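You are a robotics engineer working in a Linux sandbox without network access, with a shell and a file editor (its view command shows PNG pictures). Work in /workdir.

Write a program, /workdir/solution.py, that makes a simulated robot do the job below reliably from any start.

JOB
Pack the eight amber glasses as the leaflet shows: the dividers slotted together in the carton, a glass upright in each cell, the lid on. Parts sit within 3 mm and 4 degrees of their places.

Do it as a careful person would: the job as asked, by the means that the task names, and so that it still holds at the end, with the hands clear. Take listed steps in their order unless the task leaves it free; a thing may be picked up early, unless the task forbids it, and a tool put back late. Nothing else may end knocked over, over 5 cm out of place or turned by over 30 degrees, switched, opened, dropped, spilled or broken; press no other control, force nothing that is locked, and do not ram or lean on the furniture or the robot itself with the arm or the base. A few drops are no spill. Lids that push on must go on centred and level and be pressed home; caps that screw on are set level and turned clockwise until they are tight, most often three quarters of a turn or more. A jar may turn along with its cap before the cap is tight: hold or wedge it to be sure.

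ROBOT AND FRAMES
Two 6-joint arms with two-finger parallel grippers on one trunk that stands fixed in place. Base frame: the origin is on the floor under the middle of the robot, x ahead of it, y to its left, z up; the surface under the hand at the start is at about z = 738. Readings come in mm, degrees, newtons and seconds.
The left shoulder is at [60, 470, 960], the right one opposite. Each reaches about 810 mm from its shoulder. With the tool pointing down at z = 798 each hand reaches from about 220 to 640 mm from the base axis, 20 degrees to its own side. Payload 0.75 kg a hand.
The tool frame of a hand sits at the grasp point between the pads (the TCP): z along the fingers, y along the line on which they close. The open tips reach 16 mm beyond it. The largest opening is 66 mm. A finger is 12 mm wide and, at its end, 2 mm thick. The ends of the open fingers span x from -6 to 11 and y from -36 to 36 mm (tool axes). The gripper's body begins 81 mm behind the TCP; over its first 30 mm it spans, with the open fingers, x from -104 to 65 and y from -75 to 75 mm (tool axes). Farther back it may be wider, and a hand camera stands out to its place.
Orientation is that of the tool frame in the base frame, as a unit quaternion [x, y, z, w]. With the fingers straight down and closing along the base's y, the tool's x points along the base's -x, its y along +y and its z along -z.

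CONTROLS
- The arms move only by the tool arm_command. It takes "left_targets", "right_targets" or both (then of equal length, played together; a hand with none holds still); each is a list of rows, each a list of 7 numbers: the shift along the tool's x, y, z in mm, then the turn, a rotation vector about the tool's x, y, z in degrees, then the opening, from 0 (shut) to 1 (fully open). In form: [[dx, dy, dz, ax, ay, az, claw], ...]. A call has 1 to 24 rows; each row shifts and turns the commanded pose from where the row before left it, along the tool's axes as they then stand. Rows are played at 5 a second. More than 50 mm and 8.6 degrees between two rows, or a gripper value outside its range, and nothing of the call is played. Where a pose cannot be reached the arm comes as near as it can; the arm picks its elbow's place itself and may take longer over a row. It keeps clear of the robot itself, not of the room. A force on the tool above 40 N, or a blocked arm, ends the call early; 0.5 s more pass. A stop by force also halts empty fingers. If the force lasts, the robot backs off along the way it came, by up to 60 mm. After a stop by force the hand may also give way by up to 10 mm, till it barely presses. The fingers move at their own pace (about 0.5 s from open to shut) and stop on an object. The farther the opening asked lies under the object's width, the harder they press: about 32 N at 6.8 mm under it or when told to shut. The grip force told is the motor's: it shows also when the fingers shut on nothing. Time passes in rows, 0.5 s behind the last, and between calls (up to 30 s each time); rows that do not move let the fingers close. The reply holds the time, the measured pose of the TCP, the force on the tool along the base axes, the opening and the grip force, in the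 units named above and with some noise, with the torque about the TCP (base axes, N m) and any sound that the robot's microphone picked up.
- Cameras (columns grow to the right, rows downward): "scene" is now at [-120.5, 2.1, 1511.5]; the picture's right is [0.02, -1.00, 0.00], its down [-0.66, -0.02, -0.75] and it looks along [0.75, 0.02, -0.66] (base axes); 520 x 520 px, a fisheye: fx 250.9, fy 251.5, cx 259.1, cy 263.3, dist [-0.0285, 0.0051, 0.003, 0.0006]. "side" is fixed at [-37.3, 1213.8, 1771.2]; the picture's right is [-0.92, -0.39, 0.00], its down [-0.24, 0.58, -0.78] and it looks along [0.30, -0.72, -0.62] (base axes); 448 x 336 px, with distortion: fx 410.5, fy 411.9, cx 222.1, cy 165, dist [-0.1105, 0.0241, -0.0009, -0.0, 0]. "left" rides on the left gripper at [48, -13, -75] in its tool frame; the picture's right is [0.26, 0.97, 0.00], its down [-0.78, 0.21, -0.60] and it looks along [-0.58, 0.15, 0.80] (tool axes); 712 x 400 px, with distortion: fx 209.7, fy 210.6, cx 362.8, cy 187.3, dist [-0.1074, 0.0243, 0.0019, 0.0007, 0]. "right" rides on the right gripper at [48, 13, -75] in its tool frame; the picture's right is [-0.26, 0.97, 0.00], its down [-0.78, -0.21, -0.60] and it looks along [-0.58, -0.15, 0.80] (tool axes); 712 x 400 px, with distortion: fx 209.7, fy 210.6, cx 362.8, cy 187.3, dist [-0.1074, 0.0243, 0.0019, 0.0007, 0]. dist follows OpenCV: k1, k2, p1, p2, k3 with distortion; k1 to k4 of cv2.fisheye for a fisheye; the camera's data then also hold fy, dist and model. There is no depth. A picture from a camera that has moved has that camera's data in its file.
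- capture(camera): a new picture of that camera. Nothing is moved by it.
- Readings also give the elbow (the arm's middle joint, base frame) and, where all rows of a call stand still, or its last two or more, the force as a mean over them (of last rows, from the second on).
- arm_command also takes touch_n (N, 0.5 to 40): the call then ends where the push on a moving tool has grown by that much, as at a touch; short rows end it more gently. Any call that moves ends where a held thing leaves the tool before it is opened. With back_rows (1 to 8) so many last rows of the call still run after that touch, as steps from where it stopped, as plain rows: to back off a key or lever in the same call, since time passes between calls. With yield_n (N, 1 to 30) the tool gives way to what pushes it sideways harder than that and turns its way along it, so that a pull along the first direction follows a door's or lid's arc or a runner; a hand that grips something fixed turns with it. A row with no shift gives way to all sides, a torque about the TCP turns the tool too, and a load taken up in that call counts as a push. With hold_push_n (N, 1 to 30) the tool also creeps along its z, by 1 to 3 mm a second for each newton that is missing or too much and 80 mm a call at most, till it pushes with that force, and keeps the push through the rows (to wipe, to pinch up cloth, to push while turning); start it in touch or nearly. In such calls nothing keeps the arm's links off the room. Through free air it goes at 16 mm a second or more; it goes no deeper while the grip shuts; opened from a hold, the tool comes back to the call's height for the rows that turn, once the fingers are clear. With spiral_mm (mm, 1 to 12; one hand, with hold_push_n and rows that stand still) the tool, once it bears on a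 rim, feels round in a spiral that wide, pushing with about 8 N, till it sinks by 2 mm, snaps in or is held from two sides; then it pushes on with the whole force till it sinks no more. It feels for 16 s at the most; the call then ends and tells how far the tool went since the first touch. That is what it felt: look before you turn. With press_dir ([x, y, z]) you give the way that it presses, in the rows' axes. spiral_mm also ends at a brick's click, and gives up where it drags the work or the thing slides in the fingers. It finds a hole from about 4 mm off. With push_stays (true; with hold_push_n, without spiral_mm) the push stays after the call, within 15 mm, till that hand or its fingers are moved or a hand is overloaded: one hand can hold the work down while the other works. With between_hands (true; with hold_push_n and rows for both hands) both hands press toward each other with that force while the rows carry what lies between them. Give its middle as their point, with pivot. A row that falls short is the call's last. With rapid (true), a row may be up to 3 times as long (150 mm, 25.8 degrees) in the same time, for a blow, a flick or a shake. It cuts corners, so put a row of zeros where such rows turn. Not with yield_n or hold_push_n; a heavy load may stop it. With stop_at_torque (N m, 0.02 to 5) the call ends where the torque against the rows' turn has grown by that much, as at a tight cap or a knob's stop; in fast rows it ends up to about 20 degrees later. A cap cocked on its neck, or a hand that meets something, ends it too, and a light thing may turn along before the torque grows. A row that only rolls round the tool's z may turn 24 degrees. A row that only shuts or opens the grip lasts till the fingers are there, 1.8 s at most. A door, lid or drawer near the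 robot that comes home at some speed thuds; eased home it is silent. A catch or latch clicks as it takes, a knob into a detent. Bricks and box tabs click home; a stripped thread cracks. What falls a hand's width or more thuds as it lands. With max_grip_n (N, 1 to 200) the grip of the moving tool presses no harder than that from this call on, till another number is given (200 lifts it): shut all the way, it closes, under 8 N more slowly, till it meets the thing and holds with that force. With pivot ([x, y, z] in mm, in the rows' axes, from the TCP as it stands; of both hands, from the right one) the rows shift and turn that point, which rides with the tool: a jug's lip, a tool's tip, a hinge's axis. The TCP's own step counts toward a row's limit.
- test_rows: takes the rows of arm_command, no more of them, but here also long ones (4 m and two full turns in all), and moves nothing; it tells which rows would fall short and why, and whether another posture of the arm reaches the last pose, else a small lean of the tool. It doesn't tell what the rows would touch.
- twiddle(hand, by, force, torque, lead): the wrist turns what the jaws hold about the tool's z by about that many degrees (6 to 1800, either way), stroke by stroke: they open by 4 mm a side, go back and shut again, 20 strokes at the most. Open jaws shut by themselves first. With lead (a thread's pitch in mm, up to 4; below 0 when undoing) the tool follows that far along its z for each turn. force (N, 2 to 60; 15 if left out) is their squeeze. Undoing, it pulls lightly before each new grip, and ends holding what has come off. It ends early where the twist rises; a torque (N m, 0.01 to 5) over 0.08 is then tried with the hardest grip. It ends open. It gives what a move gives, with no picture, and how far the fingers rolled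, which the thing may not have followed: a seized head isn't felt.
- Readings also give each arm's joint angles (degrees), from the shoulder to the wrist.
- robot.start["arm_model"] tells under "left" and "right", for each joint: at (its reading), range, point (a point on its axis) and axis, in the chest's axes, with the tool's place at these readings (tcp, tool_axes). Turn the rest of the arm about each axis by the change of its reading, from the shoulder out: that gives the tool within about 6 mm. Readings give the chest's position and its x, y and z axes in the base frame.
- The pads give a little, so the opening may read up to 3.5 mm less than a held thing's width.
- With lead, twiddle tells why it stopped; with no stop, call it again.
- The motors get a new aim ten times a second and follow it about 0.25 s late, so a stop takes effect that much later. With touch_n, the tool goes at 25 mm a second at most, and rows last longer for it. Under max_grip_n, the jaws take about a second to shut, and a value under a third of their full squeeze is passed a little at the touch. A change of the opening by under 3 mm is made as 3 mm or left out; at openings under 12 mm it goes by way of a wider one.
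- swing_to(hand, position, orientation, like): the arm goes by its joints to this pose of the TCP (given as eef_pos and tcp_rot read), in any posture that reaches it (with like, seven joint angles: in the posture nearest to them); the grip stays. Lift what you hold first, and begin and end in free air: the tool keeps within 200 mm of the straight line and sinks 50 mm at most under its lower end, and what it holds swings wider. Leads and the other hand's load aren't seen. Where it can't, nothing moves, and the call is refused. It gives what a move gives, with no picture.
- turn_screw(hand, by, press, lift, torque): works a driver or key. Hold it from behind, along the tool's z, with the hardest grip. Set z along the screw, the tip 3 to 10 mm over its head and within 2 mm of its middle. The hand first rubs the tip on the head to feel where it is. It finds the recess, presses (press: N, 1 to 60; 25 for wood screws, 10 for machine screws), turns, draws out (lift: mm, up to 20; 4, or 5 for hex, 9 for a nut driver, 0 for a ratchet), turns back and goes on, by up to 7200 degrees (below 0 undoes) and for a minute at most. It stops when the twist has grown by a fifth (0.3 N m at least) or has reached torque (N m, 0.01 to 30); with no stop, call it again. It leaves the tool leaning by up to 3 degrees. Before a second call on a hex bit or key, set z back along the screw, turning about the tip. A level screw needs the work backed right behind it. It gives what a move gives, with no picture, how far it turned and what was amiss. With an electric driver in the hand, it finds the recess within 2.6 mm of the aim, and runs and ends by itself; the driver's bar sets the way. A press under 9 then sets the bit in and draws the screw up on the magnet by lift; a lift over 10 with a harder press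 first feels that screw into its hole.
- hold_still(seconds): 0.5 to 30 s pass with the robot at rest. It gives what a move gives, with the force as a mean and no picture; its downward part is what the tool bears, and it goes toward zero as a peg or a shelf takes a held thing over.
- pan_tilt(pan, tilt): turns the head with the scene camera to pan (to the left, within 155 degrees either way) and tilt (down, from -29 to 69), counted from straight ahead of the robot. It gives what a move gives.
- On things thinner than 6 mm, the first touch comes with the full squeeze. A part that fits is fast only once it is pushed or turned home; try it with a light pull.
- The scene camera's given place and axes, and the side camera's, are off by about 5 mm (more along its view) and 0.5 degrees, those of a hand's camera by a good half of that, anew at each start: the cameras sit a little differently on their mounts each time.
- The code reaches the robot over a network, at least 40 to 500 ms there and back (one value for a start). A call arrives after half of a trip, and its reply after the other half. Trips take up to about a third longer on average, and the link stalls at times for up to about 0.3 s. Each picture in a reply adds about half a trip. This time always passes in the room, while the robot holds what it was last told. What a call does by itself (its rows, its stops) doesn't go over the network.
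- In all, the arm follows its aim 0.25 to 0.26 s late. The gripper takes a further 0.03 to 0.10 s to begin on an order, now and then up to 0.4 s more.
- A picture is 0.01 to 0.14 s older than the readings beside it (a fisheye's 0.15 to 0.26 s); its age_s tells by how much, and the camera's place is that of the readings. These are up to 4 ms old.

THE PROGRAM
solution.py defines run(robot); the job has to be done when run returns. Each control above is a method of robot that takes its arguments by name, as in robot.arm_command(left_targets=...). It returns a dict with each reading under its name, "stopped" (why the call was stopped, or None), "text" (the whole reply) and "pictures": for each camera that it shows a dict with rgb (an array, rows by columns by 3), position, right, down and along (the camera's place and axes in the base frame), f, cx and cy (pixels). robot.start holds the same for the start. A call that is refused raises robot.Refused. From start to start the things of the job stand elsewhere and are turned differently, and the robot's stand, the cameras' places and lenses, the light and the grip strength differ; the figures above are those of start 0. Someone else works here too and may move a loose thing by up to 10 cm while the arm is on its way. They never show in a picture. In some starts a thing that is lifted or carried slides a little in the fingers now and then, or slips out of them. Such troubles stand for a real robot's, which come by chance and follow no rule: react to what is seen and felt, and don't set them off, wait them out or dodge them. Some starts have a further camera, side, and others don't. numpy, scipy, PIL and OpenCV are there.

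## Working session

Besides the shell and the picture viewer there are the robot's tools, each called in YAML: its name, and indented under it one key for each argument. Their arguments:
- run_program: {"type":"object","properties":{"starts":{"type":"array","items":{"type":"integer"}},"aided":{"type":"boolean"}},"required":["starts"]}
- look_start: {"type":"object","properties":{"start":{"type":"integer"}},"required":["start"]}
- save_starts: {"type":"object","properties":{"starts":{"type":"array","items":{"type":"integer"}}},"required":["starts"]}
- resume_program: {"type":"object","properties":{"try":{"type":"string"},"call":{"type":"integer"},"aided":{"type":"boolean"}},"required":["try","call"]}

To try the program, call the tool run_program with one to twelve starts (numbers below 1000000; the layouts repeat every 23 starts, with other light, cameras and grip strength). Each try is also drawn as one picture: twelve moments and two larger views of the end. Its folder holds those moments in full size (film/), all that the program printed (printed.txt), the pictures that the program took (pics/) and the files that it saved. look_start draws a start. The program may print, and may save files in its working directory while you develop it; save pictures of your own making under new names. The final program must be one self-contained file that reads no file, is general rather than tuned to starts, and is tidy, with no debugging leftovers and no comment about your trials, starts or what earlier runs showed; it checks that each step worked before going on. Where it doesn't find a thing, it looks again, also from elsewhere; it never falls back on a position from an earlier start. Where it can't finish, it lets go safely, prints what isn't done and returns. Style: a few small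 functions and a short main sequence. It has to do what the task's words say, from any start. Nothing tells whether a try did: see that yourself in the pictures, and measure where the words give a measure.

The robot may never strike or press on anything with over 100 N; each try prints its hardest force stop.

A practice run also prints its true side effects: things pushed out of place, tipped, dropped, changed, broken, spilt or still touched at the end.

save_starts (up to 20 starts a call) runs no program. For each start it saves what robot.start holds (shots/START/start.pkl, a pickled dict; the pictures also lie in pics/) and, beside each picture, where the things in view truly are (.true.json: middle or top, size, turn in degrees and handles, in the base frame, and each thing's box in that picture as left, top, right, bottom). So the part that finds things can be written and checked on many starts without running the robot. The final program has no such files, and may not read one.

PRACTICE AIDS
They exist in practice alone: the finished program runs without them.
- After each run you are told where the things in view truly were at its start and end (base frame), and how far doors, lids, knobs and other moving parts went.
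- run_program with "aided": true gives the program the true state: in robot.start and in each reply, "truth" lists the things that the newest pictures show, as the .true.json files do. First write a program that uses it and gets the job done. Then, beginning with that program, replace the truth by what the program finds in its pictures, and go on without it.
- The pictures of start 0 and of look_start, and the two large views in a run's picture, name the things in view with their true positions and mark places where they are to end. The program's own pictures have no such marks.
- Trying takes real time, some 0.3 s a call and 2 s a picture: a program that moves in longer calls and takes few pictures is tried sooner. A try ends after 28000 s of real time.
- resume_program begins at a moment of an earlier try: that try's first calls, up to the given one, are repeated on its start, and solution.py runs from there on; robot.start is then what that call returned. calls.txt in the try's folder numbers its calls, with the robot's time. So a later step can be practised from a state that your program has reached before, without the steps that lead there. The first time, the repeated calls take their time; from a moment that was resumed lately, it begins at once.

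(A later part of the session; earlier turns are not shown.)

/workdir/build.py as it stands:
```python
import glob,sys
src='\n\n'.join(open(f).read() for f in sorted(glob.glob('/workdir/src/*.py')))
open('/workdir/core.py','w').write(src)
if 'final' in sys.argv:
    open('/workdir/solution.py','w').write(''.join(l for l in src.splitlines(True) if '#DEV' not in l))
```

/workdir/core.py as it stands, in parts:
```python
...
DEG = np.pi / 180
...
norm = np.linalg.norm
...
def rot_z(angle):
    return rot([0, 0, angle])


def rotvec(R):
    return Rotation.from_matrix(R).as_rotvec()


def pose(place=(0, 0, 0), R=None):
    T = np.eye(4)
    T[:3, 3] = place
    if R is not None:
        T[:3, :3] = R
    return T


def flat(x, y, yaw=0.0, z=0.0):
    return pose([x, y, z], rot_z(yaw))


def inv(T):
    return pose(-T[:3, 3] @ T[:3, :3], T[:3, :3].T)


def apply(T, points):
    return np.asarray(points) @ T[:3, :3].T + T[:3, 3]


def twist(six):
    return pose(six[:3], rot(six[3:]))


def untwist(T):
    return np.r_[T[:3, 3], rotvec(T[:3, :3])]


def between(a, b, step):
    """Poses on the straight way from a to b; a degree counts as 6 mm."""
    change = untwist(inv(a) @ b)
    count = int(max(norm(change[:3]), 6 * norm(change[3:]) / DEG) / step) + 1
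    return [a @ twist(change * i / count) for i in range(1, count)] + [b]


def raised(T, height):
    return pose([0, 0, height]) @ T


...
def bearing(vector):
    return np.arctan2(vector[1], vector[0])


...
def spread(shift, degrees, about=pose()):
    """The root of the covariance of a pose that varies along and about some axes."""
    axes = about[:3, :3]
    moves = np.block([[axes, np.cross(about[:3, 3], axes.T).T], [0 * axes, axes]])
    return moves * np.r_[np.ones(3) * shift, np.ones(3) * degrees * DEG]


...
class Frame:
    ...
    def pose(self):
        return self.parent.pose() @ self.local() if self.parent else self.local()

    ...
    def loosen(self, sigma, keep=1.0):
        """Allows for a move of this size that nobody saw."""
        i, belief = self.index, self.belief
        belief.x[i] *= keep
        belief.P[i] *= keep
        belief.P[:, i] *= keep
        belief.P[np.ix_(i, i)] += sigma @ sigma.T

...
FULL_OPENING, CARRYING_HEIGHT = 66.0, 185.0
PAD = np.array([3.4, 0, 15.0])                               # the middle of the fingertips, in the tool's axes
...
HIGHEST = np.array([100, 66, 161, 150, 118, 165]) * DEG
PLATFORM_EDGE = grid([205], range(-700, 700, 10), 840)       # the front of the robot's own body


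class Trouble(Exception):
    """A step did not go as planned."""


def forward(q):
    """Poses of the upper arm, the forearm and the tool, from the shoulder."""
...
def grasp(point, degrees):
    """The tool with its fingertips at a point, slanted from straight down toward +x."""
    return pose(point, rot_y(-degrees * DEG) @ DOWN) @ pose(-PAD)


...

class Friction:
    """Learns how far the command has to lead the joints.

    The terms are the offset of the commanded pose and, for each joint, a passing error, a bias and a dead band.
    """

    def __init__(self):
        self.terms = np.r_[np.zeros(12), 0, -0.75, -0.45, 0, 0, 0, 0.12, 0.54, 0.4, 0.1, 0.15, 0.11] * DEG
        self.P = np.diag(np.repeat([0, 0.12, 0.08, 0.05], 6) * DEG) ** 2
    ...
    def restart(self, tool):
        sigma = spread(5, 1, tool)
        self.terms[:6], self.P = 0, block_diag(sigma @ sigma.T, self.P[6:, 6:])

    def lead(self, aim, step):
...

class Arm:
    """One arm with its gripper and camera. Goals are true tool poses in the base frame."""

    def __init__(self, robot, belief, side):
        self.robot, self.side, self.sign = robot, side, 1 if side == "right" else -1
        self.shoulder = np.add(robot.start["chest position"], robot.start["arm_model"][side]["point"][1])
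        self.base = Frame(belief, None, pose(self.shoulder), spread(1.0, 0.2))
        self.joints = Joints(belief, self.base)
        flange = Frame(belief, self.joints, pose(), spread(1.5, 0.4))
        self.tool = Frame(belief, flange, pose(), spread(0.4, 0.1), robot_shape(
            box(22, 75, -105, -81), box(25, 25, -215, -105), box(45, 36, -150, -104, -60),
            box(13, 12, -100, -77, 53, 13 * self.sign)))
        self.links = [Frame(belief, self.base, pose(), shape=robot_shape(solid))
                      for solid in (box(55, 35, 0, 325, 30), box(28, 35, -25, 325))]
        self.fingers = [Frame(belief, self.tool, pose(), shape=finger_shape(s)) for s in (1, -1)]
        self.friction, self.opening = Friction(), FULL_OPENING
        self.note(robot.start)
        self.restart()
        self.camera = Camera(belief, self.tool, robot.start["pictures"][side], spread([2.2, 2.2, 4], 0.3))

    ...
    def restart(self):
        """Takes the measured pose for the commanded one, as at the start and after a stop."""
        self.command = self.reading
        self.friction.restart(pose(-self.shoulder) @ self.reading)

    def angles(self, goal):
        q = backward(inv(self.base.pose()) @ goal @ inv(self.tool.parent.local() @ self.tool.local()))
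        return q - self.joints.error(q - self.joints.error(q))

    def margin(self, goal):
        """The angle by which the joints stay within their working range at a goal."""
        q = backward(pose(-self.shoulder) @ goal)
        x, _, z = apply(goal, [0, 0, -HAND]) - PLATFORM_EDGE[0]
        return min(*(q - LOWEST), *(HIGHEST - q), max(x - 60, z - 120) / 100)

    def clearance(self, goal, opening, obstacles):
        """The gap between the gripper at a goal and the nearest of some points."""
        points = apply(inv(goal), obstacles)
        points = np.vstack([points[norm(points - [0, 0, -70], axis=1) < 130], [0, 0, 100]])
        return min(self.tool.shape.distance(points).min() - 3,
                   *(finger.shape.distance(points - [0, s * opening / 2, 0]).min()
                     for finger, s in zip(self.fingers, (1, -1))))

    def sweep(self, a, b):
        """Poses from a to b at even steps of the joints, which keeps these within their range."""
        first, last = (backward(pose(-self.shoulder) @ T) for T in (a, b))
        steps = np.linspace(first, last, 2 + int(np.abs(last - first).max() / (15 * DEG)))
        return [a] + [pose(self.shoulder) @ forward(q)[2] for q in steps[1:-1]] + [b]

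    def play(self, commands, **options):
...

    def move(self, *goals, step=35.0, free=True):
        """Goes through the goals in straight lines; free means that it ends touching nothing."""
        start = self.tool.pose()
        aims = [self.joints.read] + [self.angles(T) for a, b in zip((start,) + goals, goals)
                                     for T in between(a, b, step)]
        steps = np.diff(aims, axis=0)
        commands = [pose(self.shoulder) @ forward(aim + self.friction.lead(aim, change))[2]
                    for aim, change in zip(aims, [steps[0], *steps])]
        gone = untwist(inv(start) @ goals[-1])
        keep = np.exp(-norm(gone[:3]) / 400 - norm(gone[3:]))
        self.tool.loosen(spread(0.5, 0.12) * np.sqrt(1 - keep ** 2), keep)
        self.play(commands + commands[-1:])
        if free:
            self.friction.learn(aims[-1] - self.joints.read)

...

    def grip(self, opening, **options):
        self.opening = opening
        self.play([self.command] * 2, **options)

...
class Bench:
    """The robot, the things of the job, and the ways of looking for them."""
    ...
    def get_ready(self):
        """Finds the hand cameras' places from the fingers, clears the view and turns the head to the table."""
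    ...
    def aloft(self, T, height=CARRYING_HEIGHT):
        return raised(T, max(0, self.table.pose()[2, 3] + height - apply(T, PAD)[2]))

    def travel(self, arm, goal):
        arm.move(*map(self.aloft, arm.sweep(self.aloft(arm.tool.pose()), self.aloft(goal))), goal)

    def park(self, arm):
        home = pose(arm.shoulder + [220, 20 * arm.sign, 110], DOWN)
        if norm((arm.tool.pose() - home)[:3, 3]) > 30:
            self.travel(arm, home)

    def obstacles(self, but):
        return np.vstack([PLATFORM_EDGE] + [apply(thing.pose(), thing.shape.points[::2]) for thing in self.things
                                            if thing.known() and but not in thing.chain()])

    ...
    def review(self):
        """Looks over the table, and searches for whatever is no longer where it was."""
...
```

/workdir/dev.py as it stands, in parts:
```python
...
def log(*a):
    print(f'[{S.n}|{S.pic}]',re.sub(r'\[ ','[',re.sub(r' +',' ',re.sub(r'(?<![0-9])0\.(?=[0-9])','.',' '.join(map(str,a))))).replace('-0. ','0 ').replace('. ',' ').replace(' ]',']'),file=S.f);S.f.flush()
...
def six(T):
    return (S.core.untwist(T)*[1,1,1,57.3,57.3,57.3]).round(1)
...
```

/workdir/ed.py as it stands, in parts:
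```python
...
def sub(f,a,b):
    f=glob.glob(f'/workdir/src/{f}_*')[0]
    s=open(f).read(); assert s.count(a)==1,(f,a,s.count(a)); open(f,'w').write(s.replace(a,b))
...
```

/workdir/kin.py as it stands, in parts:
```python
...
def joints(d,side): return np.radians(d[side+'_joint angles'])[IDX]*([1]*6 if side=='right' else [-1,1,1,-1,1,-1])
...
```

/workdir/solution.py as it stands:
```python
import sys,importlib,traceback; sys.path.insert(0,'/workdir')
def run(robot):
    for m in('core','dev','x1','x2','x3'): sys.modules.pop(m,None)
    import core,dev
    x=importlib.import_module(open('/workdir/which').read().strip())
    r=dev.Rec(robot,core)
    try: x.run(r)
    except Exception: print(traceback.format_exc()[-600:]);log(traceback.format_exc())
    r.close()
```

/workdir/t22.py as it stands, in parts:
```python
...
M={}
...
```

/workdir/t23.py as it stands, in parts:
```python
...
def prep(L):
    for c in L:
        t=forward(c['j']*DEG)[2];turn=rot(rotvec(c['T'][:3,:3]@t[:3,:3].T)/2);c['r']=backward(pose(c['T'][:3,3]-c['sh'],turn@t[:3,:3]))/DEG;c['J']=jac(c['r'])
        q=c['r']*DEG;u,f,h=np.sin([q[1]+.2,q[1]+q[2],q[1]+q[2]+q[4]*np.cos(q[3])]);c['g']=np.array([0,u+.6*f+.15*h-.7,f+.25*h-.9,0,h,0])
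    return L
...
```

```bash
cd /workdir; cat dev.py; cat ed.py sm.sh lg.sh; cat t22.py t23.py; ls runs | tail -20
```

```text
"""Development wrapper: logs calls, saves overlays of every match."""
import copy,re,os,pickle,time,cv2,numpy as np,builtins
np.set_printoptions(precision=1,suppress=True,linewidth=200)
class S: pass
def log(*a):
    print(f'[{S.n}|{S.pic}]',re.sub(r'\[ ','[',re.sub(r' +',' ',re.sub(r'(?<![0-9])0\.(?=[0-9])','.',' '.join(map(str,a))))).replace('-0. ','0 ').replace('. ',' ').replace(' ]',']'),file=S.f);S.f.flush()
builtins.log=log
class Rec:
    def __init__(s,robot,core,out='.'):
        s.r=robot;s.start=robot.start;s.Refused=robot.Refused;s.calls=[];S.n=0;S.pic=0;S.f=open(out+'/log.txt','w');S.out=out;S.views=[];S.rec=s;S.core=core
        os.makedirs(out+'/dbg',exist_ok=True);s.truth=robot.start.get('truth')
        V=core.View
        if not hasattr(V,'m0'):
            V.m0=V.match;V.i0=V.__init__
            def init(v,*a):
                V.i0(v,*a);v.no=S.pic;v.tr={};S.views.append(v)
            def match(v,t,*a,**k):
                v.trace=None;r=v.last=V.m0(v,t,*a,**k)
                if v.trace is not None and (t not in v.tr or r[0]>v.tr[t][1]+.1): v.tr[t]=(v.trace,r[0],name(t))
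                return r
            V.__init__=init;V.match=match
            B=core.Bench;B.i0=B.__init__
            def binit(b,*a): B.i0(b,*a);S.bench=b
            B.__init__=binit
        S.snaps=open(out+'/snaps.pkl','wb');S.callf=open(out+'/calls.pkl','wb');pickle.dump(s.start,S.callf)
    def __getattr__(s,k):
        def f(**kw):
            S.n+=1
            if k!='capture': flush()
            try: r=getattr(s.r,k)(**kw)
            except s.Refused as e:
                pickle.dump((k,kw,str(e)),S.callf);log('REFUSED',k,e);raise
            if k=='capture': S.pic+=1
            if r.get('truth'): s.truth=r['truth']
            q=dict(r);q['pictures']={c:{**p,'rgb':cv2.imencode('.png',p['rgb'])[1]} for c,p in (r.get('pictures') or {}).items()}
            if k=='capture': pickle.dump((S.pic,S.n,kw['camera'],q,snapshot(S.bench)),S.snaps);S.snaps.flush()
            pickle.dump((k,kw,{**q,'pictures':{}}),S.callf);S.callf.flush()
            odd=[l for l in r['text'].split('\n') if not l.startswith(('t:','left_','right_','chest','head','stops so','right joints','left joints'))]
            if odd and k!='capture': log('TEXT',odd,r.get('stopped'))
            return r
        return f
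    def close(s):
        flush()
def name(t):
    for n in('CARTON','LID','GLASS','LONG','SHORT','BLOCK'):
        if t.shape is getattr(S.core,n): return n.lower()
    return 'finger'
builtins.name=name
def flush():
    for v in S.views:
        im=cv2.resize(v.lens['rgb'][...,::-1],None,fx=2,fy=2,interpolation=cv2.INTER_CUBIC);hand=im.shape[1]==1424
        if hand: im=cv2.rotate(im,cv2.ROTATE_180)
        for (px,h),su,nm in v.tr.values():
            P=(px+.5)*2
            if hand: P=np.array(im.shape[1::-1])-P
            for p,k in zip(P,h): im[int(p[1])-1:int(p[1])+1,int(p[0])-1:int(p[0])+1]=(0,255,0) if k>.25 else (255,0,255)
            cv2.putText(im,f'{su:.2f}'[1:],tuple(P.mean(0).astype(int)),0,.5,(255,255,0),1)
        cv2.imwrite(f'{S.out}/dbg/{v.no:03d}.jpg',im,[cv2.IMWRITE_JPEG_QUALITY,92])
    S.views=[]
def six(T):
    return (S.core.untwist(T)*[1,1,1,57.3,57.3,57.3]).round(1)
builtins.six=six

NAMES=dict(carton='glassware carton',lid='carton lid',long='long divider',short='short divider',glass='amber glass')
def truth(bench,carry):
    c=S.core;T=S.rec.truth or [];C=[t for t in T if t['name']=='glassware carton']
    L=[t for t in T if t['name']==NAMES[name(carry.thing)]]
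    if not L or not C: return ''
    B=c.flat(0,0,0,C[0]['centre'][2]-30)
    if carry.base is bench.carton:
        y=c.bearing(bench.carton.pose()[:,0]);B=c.flat(*C[0]['centre'][:2],y+c.wrap(C[0]['yaw']*c.DEG-y,np.pi),C[0]['centre'][2]-30)
    e=[(c.apply(c.inv(B@carry.seat),t['centre'])-carry.thing.shape.middle,t.get('tilt')) for t in L]
    return 'TRUE %s %s'%min(e,key=lambda e:np.linalg.norm(e[0]))
builtins.truth=truth

def snapshot(b):
    F=b.belief.frames
    return dict(x=b.belief.x.copy(),P=b.belief.P.astype(np.float32),frames=[(f.anchor,F.index(f.parent) if f.parent else None,f.lost) for f in F],
      arms=[(a.joints.read,a.command,a.opening,0,copy.deepcopy(a.friction.__dict__),a.camera.gains) for a in b.arms],head=b.head and b.head.gains)
def stream(path):
    with open(path,'rb') as f:
        while True:
            try: yield pickle.load(f)
            except EOFError: return
def picture(q,cam): return {**q['pictures'][cam],'rgb':cv2.imdecode(q['pictures'][cam]['rgb'],1)}
def restore(core,start,snap,robot=None):
    no,n,cam,q,s=snap
    class R: pass
    r=R();r.start=start;b=core.Bench(r);b.robot=robot;S.core=core
    if s['head'] is not None:
        b.head=core.Camera(b.belief,None,start['pictures']['scene'],core.spread(1,1));b.head.gains=s['head']
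    F=b.belief.frames;b.belief.x=s['x'].copy();b.belief.P=s['P'].astype(float)
    for a in b.arms:
        if 'left_width' in q: a.note(q)
    for f,(a,p,l) in zip(F,s['frames']): f.anchor,f.parent,f.lost=a,(None if p is None else F[p]),l
    for a,t in zip(b.arms,s['arms']): a.joints.read,a.command,a.opening,_,d,a.camera.gains=t;'causes' in d and a.friction.__dict__.update(d)
    return b,core.View(picture(q,cam),b.head if cam=='scene' else b.arms[cam=='left'].camera) if b.head else None

def report(b):
    """Belief and truth of all that is in the carton."""
    c=S.core;T=S.rec.truth or [];C=[t for t in T if t['name']=='glassware carton'];o=[]
    if C: y=c.bearing(b.carton.pose()[:,0]);y+=c.wrap(C[0]['yaw']*c.DEG-y,np.pi);B=c.flat(*C[0]['centre'][:2],c.bearing(b.carton.pose()[:,0]),C[0]['centre'][2]-30)
    for t in b.carton.contents():
        m=c.apply(t.local(),t.shape.middle);g=t.shape is c.GLASS;s=np.round((m[:2]-30*g)/60)*60+30*g
        o.append(f"{name(t)[0]}{(m[:2]-s).round(1)}"+('' if g else f"{c.wrap(c.bearing(t.local()[:,0]),np.pi/2)/c.DEG:.1f}"))
        L=[(c.apply(c.inv(B),u['centre'])[:2]-s,u) for u in T if u['name']==NAMES[name(t)]] if C else []
        if L: e,u=min(L,key=lambda e:np.linalg.norm(e[0]));o[-1]+=f"={e.round(1)}"+('' if g else f"{c.wrap(u['yaw']*c.DEG-y,np.pi/2)/c.DEG:.0f}")
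    return ' '.join(o)
builtins.report=report
import glob
def sub(f,a,b):
    f=glob.glob(f'/workdir/src/{f}_*')[0]
    s=open(f).read(); assert s.count(a)==1,(f,a,s.count(a)); open(f,'w').write(s.replace(a,b))
def between(f,a,b,new):
    f=glob.glob(f'/workdir/src/{f}_*')[0]
    s=open(f).read(); assert s.count(a)==1,(f,a); i=s.index(a); j=s.index(b,i+len(a)) if b else len(s); open(f,'w').write(s[:i]+new+s[j:])
#!/bin/bash
# summary of a batch
for d in runs/$1*; do echo "${d: -3} carries $(grep -c CARRY $d/log.txt) $(tail -n 3 $d/log.txt | grep -E 'FINISHED|Error|Trouble' | cut -c1-100)"; grep -E "TROUBLE|TEXT" $d/log.txt | cut -c1-130 | head -${2:-5}; done
#!/bin/bash
# lg.sh RUN FROMPIC TOPIC
awk -F'[][|]' -v a=$2 -v b=$3 '$3>=a && $3<=b' runs/$1/log.txt | sed -E 's/ [lbsgc]0\b//g' | cut -c1-${4:-150}
"""Collects commanded and read joint angles of all calls: /tmp/M.pkl"""
import sys,glob,dev,pickle
from core import *
M={}
for d in sorted(glob.glob(f'runs/{sys.argv[1]}*')):
    it=dev.stream(d+'/calls.pkl');st=next(it);cmd={s:pose(st[s+'_eef_pos'],Rotation.from_quat(st[s+'_tcp_rot']).as_matrix()) for s in('left','right')}
    sh={s:np.add(st["chest position"], st["arm_model"][s]["point"][1]) for s in('left','right')}
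    for n,(k,kw,r) in enumerate(it,1):
        if isinstance(r,str): continue
        if k=='swing_to': cmd[kw['hand']]=pose(kw['position'],Rotation.from_quat(kw['orientation']).as_matrix())
        if k!='arm_command': continue
        s='left' if 'left_targets' in kw else 'right'
        if r['stopped']: cmd.pop(s,0)
        if s not in cmd: continue
        Q=[]
        for row in kw[s+'_targets']:
            cmd[s]=cmd[s]@twist(np.r_[row[:3],np.array(row[3:6])*DEG]);Q.append(backward(pose(-sh[s])@cmd[s]))
        T=pose(r[s+'_eef_pos'],Rotation.from_quat(r[s+'_tcp_rot']).as_matrix());g=1 if s=='right' else -1
        M.setdefault((d[-3:],s),[]).append(dict(n=n,Q=np.array(Q)/DEG,q=backward(pose(-sh[s])@T)/DEG,j=np.delete(r[s+'_joint angles'],2)*[g,1,1,g,1,g],C=cmd[s],T=T,F=np.array(r[s+'_ft_force']),Tq=np.array(r[s+'_wrist_torque']),w=r[s+'_width'],sh=sh[s],t=r['t']))
pickle.dump(M,open('/tmp/M.pkl','wb'))
"""Fits a play model to the calls; prints Cartesian residuals."""
import pickle
from core import *
from scipy.optimize import least_squares
np.set_printoptions(precision=2,suppress=True,linewidth=200)
M=pickle.load(open('/tmp/M.pkl','rb'))
def jac(q):
    T=forward(q*DEG)[2];o=[]
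    for i in range(6):
        U=forward((q+np.eye(6)[i]*.01)*DEG)[2];o.append(np.r_[U[:3,3]-T[:3,3],rotvec(U[:3,:3]@T[:3,:3].T)/DEG]*100)
    R=rot_z(-q[0]*DEG);return block_diag(R,R)@np.array(o).T
def prep(L):
    for c in L:
        t=forward(c['j']*DEG)[2];turn=rot(rotvec(c['T'][:3,:3]@t[:3,:3].T)/2);c['r']=backward(pose(c['T'][:3,3]-c['sh'],turn@t[:3,:3]))/DEG;c['J']=jac(c['r'])
        q=c['r']*DEG;u,f,h=np.sin([q[1]+.2,q[1]+q[2],q[1]+q[2]+q[4]*np.cos(q[3])]);c['g']=np.array([0,u+.6*f+.15*h-.7,f+.25*h-.9,0,h,0])
    return L
def pred(p,a,b):
    q=a['r'];bias=p[:6]+p[12:18]*b['g'];d=p[6:12]+p[18:24]*b['g']
    for c in b['Q']: q=np.clip(q,c-bias-d,c-bias+d)
    return q
if __name__=='__main__':
  ALL=[]
  for k in M:
    if k[1]=='left': continue
    L=prep(M[k]);P=[(a,b) for a,b in zip(L,L[1:]) if abs(b['Q'][-1]-a['Q'][-1]).max()>0]
    f=lambda p:np.array([b['J']@(b['r']-pred(p,a,b)) for a,b in P])
    p0=np.r_[0,-1,-.3,0,0,0,.1,.8,.4,.1,.2,.1,np.zeros(12)]
    r=least_squares(lambda p:np.r_[(f(p)/[.4,.4,.4,.25,.25,.25]).ravel(),p[12:]*2],p0,loss='cauchy',max_nfev=12);E=f(r.x)
    print(k[0],'b',r.x[:6],'d',r.x[6:12],'g',r.x[[13,14,16,19,20]],'mad',1.48*np.median(abs(E),0))
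    ALL+=[(e,a,b,k) for e,(a,b) in zip(E,P)]
  pickle.dump(ALL,open('/tmp/ALL.pkl','wb'))
015_start102
015_start103
015_start104
016_start105
016_start106
016_start107
016_start108
016_start109
016_start110
016_start111
016_start112
016_start113
016_start114
016_start115
016_start116
017_start114
018_start105
018_start109
018_start114
018_start115
```

```bash
cd /workdir && export OPENBLAS_NUM_THREADS=1 && python3 t22.py 018 && cat > t26.py <<'E'
"""Joint torque (from the force reading) against command minus reading."""
from t23 import *
for k in [('105','right'),('105','left'),('114','right')]:
    L=prep(M[k]);X=[];Y=[]
    for c in L:
        q=c['r'];R=rot_z(-q[0]*DEG);J=c['J'].copy();J[:3]*=1e-3/DEG
        X.append(c['Q'][-1]-q);Y.append(J.T@np.r_[R@c['F'],R@c['Tq']])
    X=np.array(X);Y=np.array(Y);G=np.array([c['g'] for c in L])
    print(k,len(L))
    for j in range(6):
        A=np.c_[Y[:,j],np.ones(len(X)),G[:,j]];p=np.linalg.lstsq(A,X[:,j],rcond=None)[0]
        print(' j',j,'c-q mean/sd',X[:,j].mean().round(2),X[:,j].std().round(2),'tau pct',np.percentile(Y[:,j],[2,15,50,85,98]),'fit',p,'res',(X[:,j]-A@p).std().round(2))
E
python3 t26.py
```

```text
('105', 'right') 377
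 j 0 c-q mean/sd 0.05 0.28 tau pct [-0.63 -0.33 -0.03  0.3   0.85] fit [-0.12  0.05  0.  ] res 0.28
 j 1 c-q mean/sd -0.11 0.8 tau pct [-2.34 -1.59 -0.08  1.9   3.27] fit [-0.3  -0.01 -0.19] res 0.62
 j 2 c-q mean/sd -0.15 0.64 tau pct [-3.76 -1.59 -0.25  2.72  4.  ] fit [-0.13 -0.07 -1.76] res 0.55
 j 3 c-q mean/sd -0.12 0.42 tau pct [-0.25 -0.13  0.01  0.12  0.27] fit [-0.68 -0.12  0.  ] res 0.41
 j 4 c-q mean/sd -0.04 0.42 tau pct [-3.13 -1.02 -0.08  1.87  2.68] fit [-0.01  0.   -0.28] res 0.41
 j 5 c-q mean/sd 0.15 0.41 tau pct [-0.07 -0.04  0.    0.05  0.07] fit [0.27 0.15 0.  ] res 0.41
('105', 'left') 271
 j 0 c-q mean/sd -0.1 0.22 tau pct [-0.83 -0.33 -0.01  0.37  0.96] fit [ 0.01 -0.1   0.  ] res 0.22
 j 1 c-q mean/sd -0.51 0.94 tau pct [-2.32 -1.65 -0.1   2.38  3.77] fit [-0.26 -0.08 -0.6 ] res 0.78
 j 2 c-q mean/sd 0.21 0.64 tau pct [-4.63 -2.14 -0.35  2.85  4.55] fit [-0.12  0.12  0.95] res 0.57
 j 3 c-q mean/sd 0.29 0.47 tau pct [-0.29 -0.14 -0.02  0.1   0.23] fit [-0.01  0.28  0.  ] res 0.47
 j 4 c-q mean/sd -0.35 0.4 tau pct [-4.4  -1.49 -0.16  2.27  3.57] fit [ 0.01 -0.25 -0.35] res 0.4
 j 5 c-q mean/sd -0.16 0.41 tau pct [-0.08 -0.05 -0.    0.04  0.08] fit [-0.3  -0.16  0.  ] res 0.41
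('114', 'right') 321
 j 0 c-q mean/sd 0.06 0.23 tau pct [-0.64 -0.29  0.01  0.33  0.87] fit [-0.09  0.06  0.  ] res 0.23
 j 1 c-q mean/sd 0.22 0.75 tau pct [-2.44 -1.58 -0.37  1.38  3.42] fit [-0.29  0.35 -0.34] res 0.58
 j 2 c-q mean/sd -0.48 0.64 tau pct [-3.27 -1.37 -0.    2.64  3.48] fit [-0.17 -0.35 -3.24] res 0.5
 j 3 c-q mean/sd 0.17 0.51 tau pct [-0.37 -0.13  0.02  0.14  0.3 ] fit [-0.4   0.17  0.  ] res 0.5
 j 4 c-q mean/sd 0.01 0.37 tau pct [-2.49 -0.54  0.09  1.79  2.34] fit [-0.03  0.01  0.08] res 0.36
 j 5 c-q mean/sd 0.07 0.42 tau pct [-0.08 -0.05 -0.01  0.05  0.08] fit [-0.16  0.07  0.  ] res 0.42
```

```bash
cd /workdir && export OPENBLAS_NUM_THREADS=1 && cat > t27.py <<'E'
from t23 import *
L=prep(M[('105','right')])
for a,c in zip(L[60:100],L[61:]):
    R=rot_z(-c['r'][0]*DEG);e=np.r_[R@(c['T'][:3,3]-c['C'][:3,3]),R@rotvec(c['T'][:3,:3]@c['C'][:3,:3].T)/DEG]
    print(c['n'],len(c['Q']),'dc',c['Q'][-1]-a['Q'][-1],'c-j',c['Q'][-1]-c['j'],e.round(1))
E
python3 t27.py | ./sq
```

```text
85 3 dc [0. .11 .27 -.1 -.38 .12] c-j [.24 .2 .58 -.44 -.56 .62] [2.3 -1. 5. .4 -.4 .1]
88 5 dc [.17 .94 1.31 -.53 -2.73 .33] c-j [.51 .04 .89 -.58 -.79 .74] [2.6 -2.4 5. .5 -.3 -.1]
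91 9 dc [.02 3.14 1.58 -.15 -4.86 .13] c-j [.23 .18 .86 -.23 -.75 .07] [3.1 -.9 5.9 .1 -.3 -.3]
94 3 dc [-.4 .47 -1.1 .47 .53 -.43] c-j [-.16 .45 .06 .15 -.22 -.16] [.7 1.3 3.7 -.2 -.3 0.]
95 3 dc [-.11 .41 .68 .2 -.4 -.33] c-j [-.17 .16 .54 .15 -.22 -.09] [3. 1.4 4.4 -0. -.5 0.]
96 3 dc [-0. .14 .04 -.21 -.26 .3] c-j [-.17 .11 .58 -.06 -.48 .31] [2.5 1.5 3.6 0. -.2 .3]
97 3 dc [.3 .12 .15 -.01 -.52 .14] c-j [.13 -.08 .73 -.08 -.9 .25] [1.3 -1. 2.9 .1 .2 .1]
98 4 dc [.02 -2.59 -.09 -0. .95 -.01] c-j [.15 -1.56 .34 .12 -.35 -.05] [-3.4 -1.3 -12. -.1 1.6 -.2]
99 3 dc [-.29 2.21 -.8 .25 -.37 -.43] c-j [-.14 .15 .04 .17 -.33 -.18] [-.6 .8 1.9 -.1 .1 0.]
100 3 dc [0. .22 .73 -.01 -.15 -.01] c-j [-.14 .37 .57 -.04 -.38 .11] [3. 1.5 5.9 0. -.6 .2]
101 3 dc [-0. .37 .04 -.29 -.3 .43] c-j [-.04 .24 .41 .07 -.28 .14] [2.1 .6 4.2 -.1 -.4 .2]
102 4 dc [.3 -2.59 -.87 .3 1.2 -.33] c-j [.26 -1.45 -.26 .17 -.08 -.19] [-5.1 -2.2 -13.6 -.1 1.6 -.3]
103 3 dc [.03 2.08 .72 -.01 -.53 -.11] c-j [.19 .43 .26 .16 -.01 -.09] [3.2 -2. 5.2 -.1 -.8 -.2]
104 3 dc [-.01 .3 -.61 -.01 -.06 .3] c-j [.08 .13 .05 .05 -.37 .11] [-.1 -1.3 2.2 -.1 0. -0.]
105 3 dc [-.31 .09 .87 -.2 -.64 -.19] c-j [-.13 .12 .62 -.15 -.41 -.08] [2.5 1.9 4.1 .1 -.4 -0.]
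106 4 dc [-.01 -2.54 -.87 -.07 1.17 -.02] c-j [-.04 -1.52 .04 -.13 .06 .21] [-3.6 1.1 -13. .2 1.4 .2]
107 3 dc [.32 2.12 .71 -.04 -.39 .39] c-j [.28 .4 .25 -.16 -.03 .5] [2.6 -1.4 4.8 .1 -.6 .2]
108 3 dc [.03 .33 -.73 -0. -.16 .14] c-j [.31 .03 .12 -.17 -.39 .64] [-.5 -1.9 .9 0. .2 .2]
109 3 dc [.02 -1.7 .84 .2 -.54 .05] c-j [.23 -1.67 .96 .13 -.73 -.01] [-1.3 -2.7 -10.3 -.1 1.4 -.2]
110 5 dc [.01 2.21 .45 .07 -.87 -.59] c-j [.24 .24 1.11 -0. -.8 -.1] [5.3 -2.4 6.9 -.1 -.6 -.5]
111 2 dc [0. 0. 0. 0. 0. 0.] c-j [.24 .14 .91 -.2 -.6 .4] [4.2 -1.7 5.4 .2 -.5 -.1]
112 2 dc [0. 0. 0. 0. 0. 0.] c-j [.24 .14 .61 -.2 -.3 .3] [3.4 -1.7 3.9 .2 -.6 -.1]
113 7 dc [-.03 -4.01 -1.07 .32 2.9 -.4] c-j [.12 -1.47 -.07 .02 -.1 .1] [-4.2 -1.1 -13.4 -0. 1.6 -.2]
114 5 dc [.08 -6.27 -4.71 .06 10.98 -.02] c-j [.09 -1.34 -.28 .08 -.22 -.22] [-3.8 -.8 -13.5 0. 1.9 -.4]
119 11 dc [-8.61 -23.8 30.35 -6.95 -13.76 -3.02] c-j [.28 -1.14 .37 -.68 -.38 .36] [.3 .1 -6.2 .5 1. -.1]
121 9 dc [-1.71 15.14 2.93 -1.83 -16.85 1.32] c-j [-.13 .5 .1 -.61 -.03 .58] [2.1 2.6 4.7 .4 -.6 .3]
123 3 dc [-.03 .88 -.55 -.53 -.63 .57] c-j [-.16 .48 -.15 -.64 -.17 .25] [-.9 2.2 2.6 .3 -.2 -.1]
124 5 dc [-.02 2.03 1.06 -.43 -2.41 .35] c-j [-.17 .12 .41 -.17 -.08 -.1] [3.4 1.3 2.8 .1 -.6 -.2]
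125 3 dc [-0. -1.35 .2 .35 -.42 -.27] c-j [-.17 -1.23 .61 -.43 -.3 .22] [-.3 2.3 -6.8 .1 .9 -.1]
126 3 dc [-.06 1.9 .15 -.38 -.56 .48] c-j [-.14 .37 .46 -.21 -.16 -.1] [3.4 1.1 4.5 .1 -.7 -.1]
127 3 dc [.34 .36 -.69 .21 -.2 -.26] c-j [.2 .33 .17 -0. -.56 -.06] [-0. -1.3 2.8 -.1 .1 -.3]
128 2 dc [0. 0. 0. 0. 0. 0.] c-j [.2 .33 .17 -.6 -.56 .74] [-.2 -.5 2.9 .3 .1 -0.]
129 6 dc [-.04 -4.5 -.69 1.3 3.95 -1.67] c-j [.06 -1.37 .08 .1 -.31 -.53] [-4. -.7 -10.2 0. 1.6 -.7]
130 24 dc [3.29 5.66 -32.1 15.41 30.62 -87.08] c-j [.25 .29 -.32 .11 -.2 -.21] [-1.5 -2.6 .5 0. .3 -.5]
131 4 dc [.33 1.67 -2.64 1.42 1.33 -8.88] c-j [.28 .17 -.36 -.08 .03 .01] [-.9 -2. -0. .2 0. -.2]
135 11 dc [.1 4.92 6.37 .25 -10.45 -1.4] c-j [.09 .28 .61 .27 -.32 .01] [2.6 -.8 5.4 -.1 -.6 0.]
136 3 dc [-.38 .28 .3 .28 -.42 -.11] c-j [-.29 .26 .71 .35 -.53 -.2] [2.5 1.6 5.9 -.2 -.5 .3]
137 3 dc [-.06 .18 .32 .13 -.56 -.14] c-j [-.35 .14 .83 .38 -.6 -.34] [3. 1.8 5.6 -.3 -.4 .2]
138 3 dc [-.03 .11 .34 .09 -.48 -.2] c-j [-.18 -.06 1.07 .47 -.67 -.24] [3.4 .7 5. -.3 -.3 .2]
139 4 dc [.36 -2.41 -1.11 -.04 1.35 .47] c-j [.18 -1.67 .36 .23 -.22 .13] [-1.5 -1.9 -13.4 -.2 1.5 .1]
```

```bash
cd /workdir && mkdir -p bak && cp -r src bak/src018 && cat > /tmp/e.py <<'E'
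from ed import *
between('e','class Friction:','class Arm:','')
sub('e','''PLATFORM_EDGE =''','''SAG = np.array([0, -0.75, -0.45, 0, 0, 0]) * DEG             # how far the command has to lead each soft joint,
DEAD_BAND = np.array([0.14, 0.54, 0.4, 0.1, 0.15, 0.11]) * DEG     # and how much more in the way that it turns
PLATFORM_EDGE =''')
sub('e','''        self.friction, self.opening = Friction(), FULL_OPENING
''','''        self.slack, self.opening = np.zeros(6), FULL_OPENING
''')
sub('e','''        self.command = self.reading
        self.friction.restart(pose(-self.shoulder) @ self.reading)
''','''        self.command, self.aim, self.trim = self.reading, self.joints.read, pose()

    def nominal(self, q):
        return pose(self.shoulder) @ forward(q)[2]
''')
sub('e','''[pose(self.shoulder) @ forward(q)[2] for q in steps[1:-1]]''','''[self.nominal(q) for q in steps[1:-1]]''')
between('e','    def move(self','    def grip(self','''    def lead(self, aim):
        """The command that brings the joints from the last aim to this one, against their weight and friction."""
        self.slack, self.aim = np.clip(self.slack + aim - self.aim, -V.slack * DEG, V.slack * DEG), aim
        load = [1, 0.3 + np.sin(aim[1] + 0.2) + 0.6 * np.sin(aim[1] + aim[2]), 1, 1, 1, 1]
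        return self.trim @ self.nominal(aim + load * (SAG + DEAD_BAND * np.sign(self.slack)))

    def move(self, *goals, step=35.0, free=True):
        """Goes through the goals in straight lines. If it ends in free air, its error trims the next commands."""
        start = self.tool.pose()
        commands = [self.lead(self.angles(T)) for a, b in zip((start,) + goals, goals) for T in between(a, b, step)]
        gone = untwist(inv(start) @ goals[-1])
        keep = np.exp(-norm(gone[:3]) / 400 - norm(gone[3:]))
        self.tool.loosen(spread(0.5, 0.12) * np.sqrt(1 - keep ** 2), keep)
        self.play(commands + commands[-1:])
        if free:
            reached = self.nominal(self.joints.read)
            shortfall = untwist(inv(reached) @ self.nominal(self.aim)) * np.repeat([V.gain, V.turn], 3)
            self.trim = self.trim @ reached @ twist(shortfall) @ inv(reached)

    def settle(self, goal, point, within):
        """Brings a point that rides with the tool onto its place. Each try has the same run-up in every joint."""
        q = self.angles(goal)
        run_up = goal @ inv(self.nominal(q)) @ self.nominal(q + np.multiply(V.run_up, DEG))
        told = []  #DEV
        for _ in range(5):
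            self.move(run_up, run_up, raised(goal, V.height), goal, step=V.step)
            told += [(apply(self.tool.pose(), point) - apply(goal, point)).round(1)]  #DEV
            if norm((apply(self.tool.pose(), point) - apply(goal, point)) * [1, 1, 0.4]) < within:
                break
        log("  settle", *told)  #DEV
        return told  #DEV

''')
sub('e','class Trouble(','''class V: slack, gain, turn, run_up, height, step = 0.15, 1, 0.5, [0.3, -0.6, -0.5, 0.3, 1.1, 0.3], 3, 2.5  #DEV
class Trouble(''')
E
python3 - < /tmp/e.py; python3 build.py; sed -i 's/copy.deepcopy(a.friction.__dict__)/dict(aim=a.aim,trim=a.trim,slack=a.slack)/; s/;.causes. in d and a.friction.__dict__.update(d)/;"trim" in d and a.__dict__.update(d)/' dev.py
cat > x1.py <<'E'
import pickle
from core import *
VAR=[dict(slack=.15,gain=1,turn=.5,run_up=[.3,-.6,-.5,.3,1.1,.3],height=3,step=2.5),
     dict(slack=.15,gain=1,turn=.5,run_up=[.3,-1.4,-.6,.3,2,.3],height=9,step=3),
     dict(slack=.15,gain=1,turn=.5,run_up=[.35,-.5,-.5,0,0,0],height=2,step=3),
     dict(slack=.15,gain=1,turn=.2,run_up=[.35,-.9,-.5,0,1.2,0],height=5,step=2.5)]
def run(robot):
    b=Bench(robot);b.get_ready();b.review();rng=np.random.default_rng(int(robot.start['right_eef_pos'][0]*10));out=[]
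    obs=b.obstacles(None);z=b.table.pose()[2,3]
    for arm in b.arms:
        n=0
        while n<12:
            p=np.array([rng.uniform(280,600),rng.uniform(-400,400),z]);T=flat(*p[:2],bearing(p-arm.shoulder)+rng.uniform(-1,1),z)@grasp([0,0,105],rng.choice([0,0,15,30,45]))
            if min(arm.margin(T),arm.margin(b.aloft(T)),arm.margin(raised(T,-45)))<3*DEG or arm.clearance(raised(T,-50),66,obs)<20 or arm.clearance(T,66,obs)<20 or norm((p-arm.shoulder)[:2])<380: continue
            if apply(raised(T,-50),arm.tool.shape.vertices)[:,2].min()<z+15: continue
            k=n%len(VAR);n+=1
            for a,v in VAR[k].items(): setattr(V,a,v)
            b.travel(arm,b.aloft(T));arm.move(raised(T,15),step=15)
            pt=apply(inv(T),apply(T,PAD)-[0,0,40]);log('var',k)
            E=arm.settle(T,pt,0)
            for h in(-14,-45):
                arm.move(raised(T,h),step=2,free=False);E.append(apply(arm.tool.pose(),pt)-apply(raised(T,h),pt))
            out.append((k,arm.side,arm.aim/DEG,np.array(E)@rot_z(arm.aim[0]),six(inv(raised(T,h))@arm.tool.pose())))
            pickle.dump(out,open('x1.pkl','wb'))
        b.park(arm)
E
echo x1 > which
```

```text
(no output)
```

run_program:
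  starts: [105,114]

```text
start 105: the program ran to its end; ended at 694 s after 229 calls; force stops 0; side effects: none; picture: runs/019_start105/film.png
truly, at the start (base frame, mm): glassware carton middle [492.0, 13.0, 760.0], turned -91.0 degrees; long divider middle [435.0, -274.0, 764.0], turned 14.0 degrees; short divider middle [412.0, -181.0, 764.0], turned 14.0 degrees; short divider middle [420.0, -212.0, 764.0], turned 14.0 degrees; short divider middle [428.0, -243.0, 764.0], turned 14.0 degrees; amber glass middle [652.0, -151.0, 770.0], turned -131.0 degrees; amber glass middle [612.0, 55.0, 770.0], turned 27.0 degrees; amber glass middle [375.0, 334.0, 770.0], turned -11.0 degrees; amber glass middle [335.0, 60.0, 770.0], turned 163.0 degrees; amber glass middle [434.0, 210.0, 770.0], turned -99.0 degrees; amber glass middle [584.0, 342.0, 770.0], turned 64.0 degrees; amber glass middle [486.0, 440.0, 770.0], turned 27.0 degrees; amber glass middle [292.0, 217.0, 770.0], turned -55.0 degrees; carton lid middle [527.0, -467.0, 775.0], turned 66.0 degrees; slotted block middle [424.0, -228.0, 741.0], turned 14.0 degrees
truly, at the end (base frame, mm): glassware carton middle [492.0, 13.0, 760.0], turned -91.0 degrees; long divider middle [435.0, -274.0, 764.0], turned 14.0 degrees; short divider middle [412.0, -181.0, 764.0], turned 14.0 degrees; short divider middle [420.0, -212.0, 764.0], turned 14.0 degrees; short divider middle [428.0, -243.0, 764.0], turned 14.0 degrees; amber glass middle [652.0, -151.0, 770.0], turned -131.0 degrees; amber glass middle [612.0, 55.0, 770.0], turned 27.0 degrees; amber glass middle [375.0, 334.0, 770.0], turned -11.0 degrees; amber glass middle [335.0, 60.0, 770.0], turned 163.0 degrees; amber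 glass middle [501.0, 173.0, 770.0], turned -115.0 degrees; amber glass middle [584.0, 342.0, 770.0], turned 64.0 degrees; amber glass middle [486.0, 440.0, 770.0], turned 27.0 degrees; amber glass middle [292.0, 217.0, 770.0], turned -55.0 degrees; carton lid middle [527.0, -467.0, 775.0], turned 66.0 degrees; arrow block middle [450.0, 513.0, 759.0], turned -86.0 degrees; letter f block middle [451.0, 593.0, 759.0], turned -94.0 degrees

start 114: the program ran to its end; ended at 770 s after 228 calls; force stops 0; side effects: none; picture: runs/019_start114/film.png
truly, at the start (base frame, mm): glassware carton middle [544.0, -146.0, 760.0], turned 88.0 degrees; long divider middle [574.0, -449.0, 764.0], turned 1.0 degrees; short divider middle [573.0, -353.0, 764.0], turned 1.0 degrees; short divider middle [573.0, -385.0, 764.0], turned 1.0 degrees; short divider middle [574.0, -417.0, 764.0], turned 1.0 degrees; amber glass middle [570.0, 41.0, 770.0], turned 132.0 degrees; amber glass middle [352.0, 40.0, 770.0], turned 91.0 degrees; amber glass middle [699.0, 107.0, 770.0], turned -148.0 degrees; amber glass middle [487.0, 54.0, 770.0], turned -74.0 degrees; amber glass middle [610.0, 236.0, 770.0], turned -103.0 degrees; amber glass middle [474.0, 190.0, 770.0], turned 8.0 degrees; amber glass middle [315.0, -139.0, 770.0], turned -61.0 degrees; amber glass middle [680.0, -194.0, 770.0], turned 174.0 degrees; carton lid middle [566.0, -569.0, 775.0], turned -8.0 degrees; sign base middle [520.0, 725.0, 819.0], turned -91.0 degrees; letter o block middle [484.0, 486.0, 759.0], turned -93.0 degrees
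truly, at the end (base frame, mm): glassware carton middle [544.0, -146.0, 760.0], turned 88.0 degrees; long divider middle [574.0, -449.0, 764.0], turned 1.0 degrees; short divider middle [573.0, -353.0, 764.0], turned 1.0 degrees; short divider middle [573.0, -385.0, 764.0], turned 1.0 degrees; short divider middle [574.0, -417.0, 764.0], turned 1.0 degrees; amber glass middle [570.0, 41.0, 770.0], turned 132.0 degrees; amber glass middle [352.0, 40.0, 770.0], turned 91.0 degrees; amber glass middle [699.0, 107.0, 770.0], turned -148.0 degrees; amber glass middle [487.0, 54.0, 770.0], turned -74.0 degrees; amber glass middle [610.0, 236.0, 770.0], turned -103.0 degrees; amber glass middle [474.0, 190.0, 770.0], turned 8.0 degrees; amber glass middle [315.0, -139.0, 770.0], turned -61.0 degrees; amber glass middle [680.0, -194.0, 770.0], turned 174.0 degrees; carton lid middle [566.0, -569.0, 775.0], turned -8.0 degrees; letter o block middle [484.0, 486.0, 759.0], turned -93.0 degrees; letter f block middle [483.0, 406.0, 759.0], turned -94.0 degrees
```

```bash
cd /workdir && cat > t28.py <<'E'
import pickle,glob,sys,numpy as np
np.set_printoptions(precision=1,suppress=True,linewidth=200)
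O=sum([pickle.load(open(f,'rb')) for f in glob.glob(f'runs/{sys.argv[1]}*/x1.pkl')],[])
for k in sorted({o[0] for o in O}):
    E=np.array([o[3] for o in O if o[0]==k]);print('var',k,len(E))
    for i,n in enumerate('rtz'): print('  ',n,'rms',np.sqrt((E[...,i]**2).mean(0)),'mean',E[...,i].mean(0),'max',abs(E[...,i]).max(0))
    print('   rot',np.sqrt((np.array([o[4][3:] for o in O if o[0]==k])**2).mean(0)))
E
python3 t28.py 019
```

```text
var 0 12
   r rms [1.2 0.8 0.8 1.  0.9 0.7 0.8] mean [-0.6 -0.   0.   0.   0.3  0.2 -0.1] max [2.1 1.4 1.3 2.2 1.7 1.4 1.5]
   t rms [1.4 1.1 0.9 0.7 0.7 0.8 1. ] mean [-0.6  0.2  0.   0.1 -0.3 -0.6 -0.5] max [2.7 2.6 1.5 1.6 1.1 1.2 2.2]
   z rms [1.2 1.2 1.1 1.3 1.3 0.9 1. ] mean [-0.7 -0.1 -0.2  0.4  0.3 -0.3 -0.2] max [2.2 1.9 2.1 2.1 3.3 2.1 2.8]
   rot [0.2 0.3 0.2]
var 1 12
   r rms [0.8 1.1 0.8 0.7 0.8 0.9 1.2] mean [-0.2 -0.   0.1 -0.  -0.4 -0.2  0.1] max [1.6 2.4 2.1 1.4 1.6 1.9 2.6]
   t rms [1.4 0.9 0.5 0.8 0.6 0.9 1.4] mean [-1.2  0.2 -0.   0.1 -0.3 -0.  -0.4] max [2.9 1.7 1.  1.6 1.  1.8 2.9]
   z rms [1.2 1.2 0.9 0.8 0.9 1.  1.2] mean [-0.3  0.2  0.1  0.2 -0.2 -0.4  0.1] max [3.2 2.7 2.  1.7 1.4 1.8 2.7]
   rot [0.2 0.2 0.2]
var 2 12
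   r rms [1.2 0.9 1.2 1.  0.9 1.  1.1] mean [-0.5 -0.1  0.2 -0.3 -0.2  0.8  0.5] max [2.5 1.6 2.8 2.1 2.  1.8 2.1]
   t rms [1.3 1.2 1.2 1.8 1.1 0.8 0.8] mean [-0.  -0.5  0.1 -0.3 -0.1 -0.2 -0.2] max [3.1 1.9 2.  5.  2.1 2.3 1.5]
   z rms [1.9 1.1 1.7 1.7 1.6 1.6 1.7] mean [-0.9 -0.   0.6 -0.2 -0.3  1.   0.6] max [3.8 2.2 3.8 3.8 2.8 3.3 3.8]
   rot [0.2 0.2 0.2]
var 3 12
   r rms [1.  0.6 0.7 0.7 0.8 1.4 1.4] mean [-0.4  0.3  0.   0.1  0.1 -0.7 -0.3] max [2.  1.6 1.8 1.5 1.5 2.9 3.9]
   t rms [1.  1.1 0.6 0.8 0.9 1.1 1.3] mean [-0.  -0.   0.1 -0.2  0.  -0.1 -0.8] max [2.2 2.2 1.2 1.4 1.9 3.3 2.5]
   z rms [0.8 1.  0.7 0.6 1.  1.9 1.9] mean [-0.1 -0.1  0.1  0.1  0.1 -0.9 -0.8] max [2.  2.4 1.2 1.1 2.3 5.8 5.9]
   rot [0.2 0.3 0.2]
```

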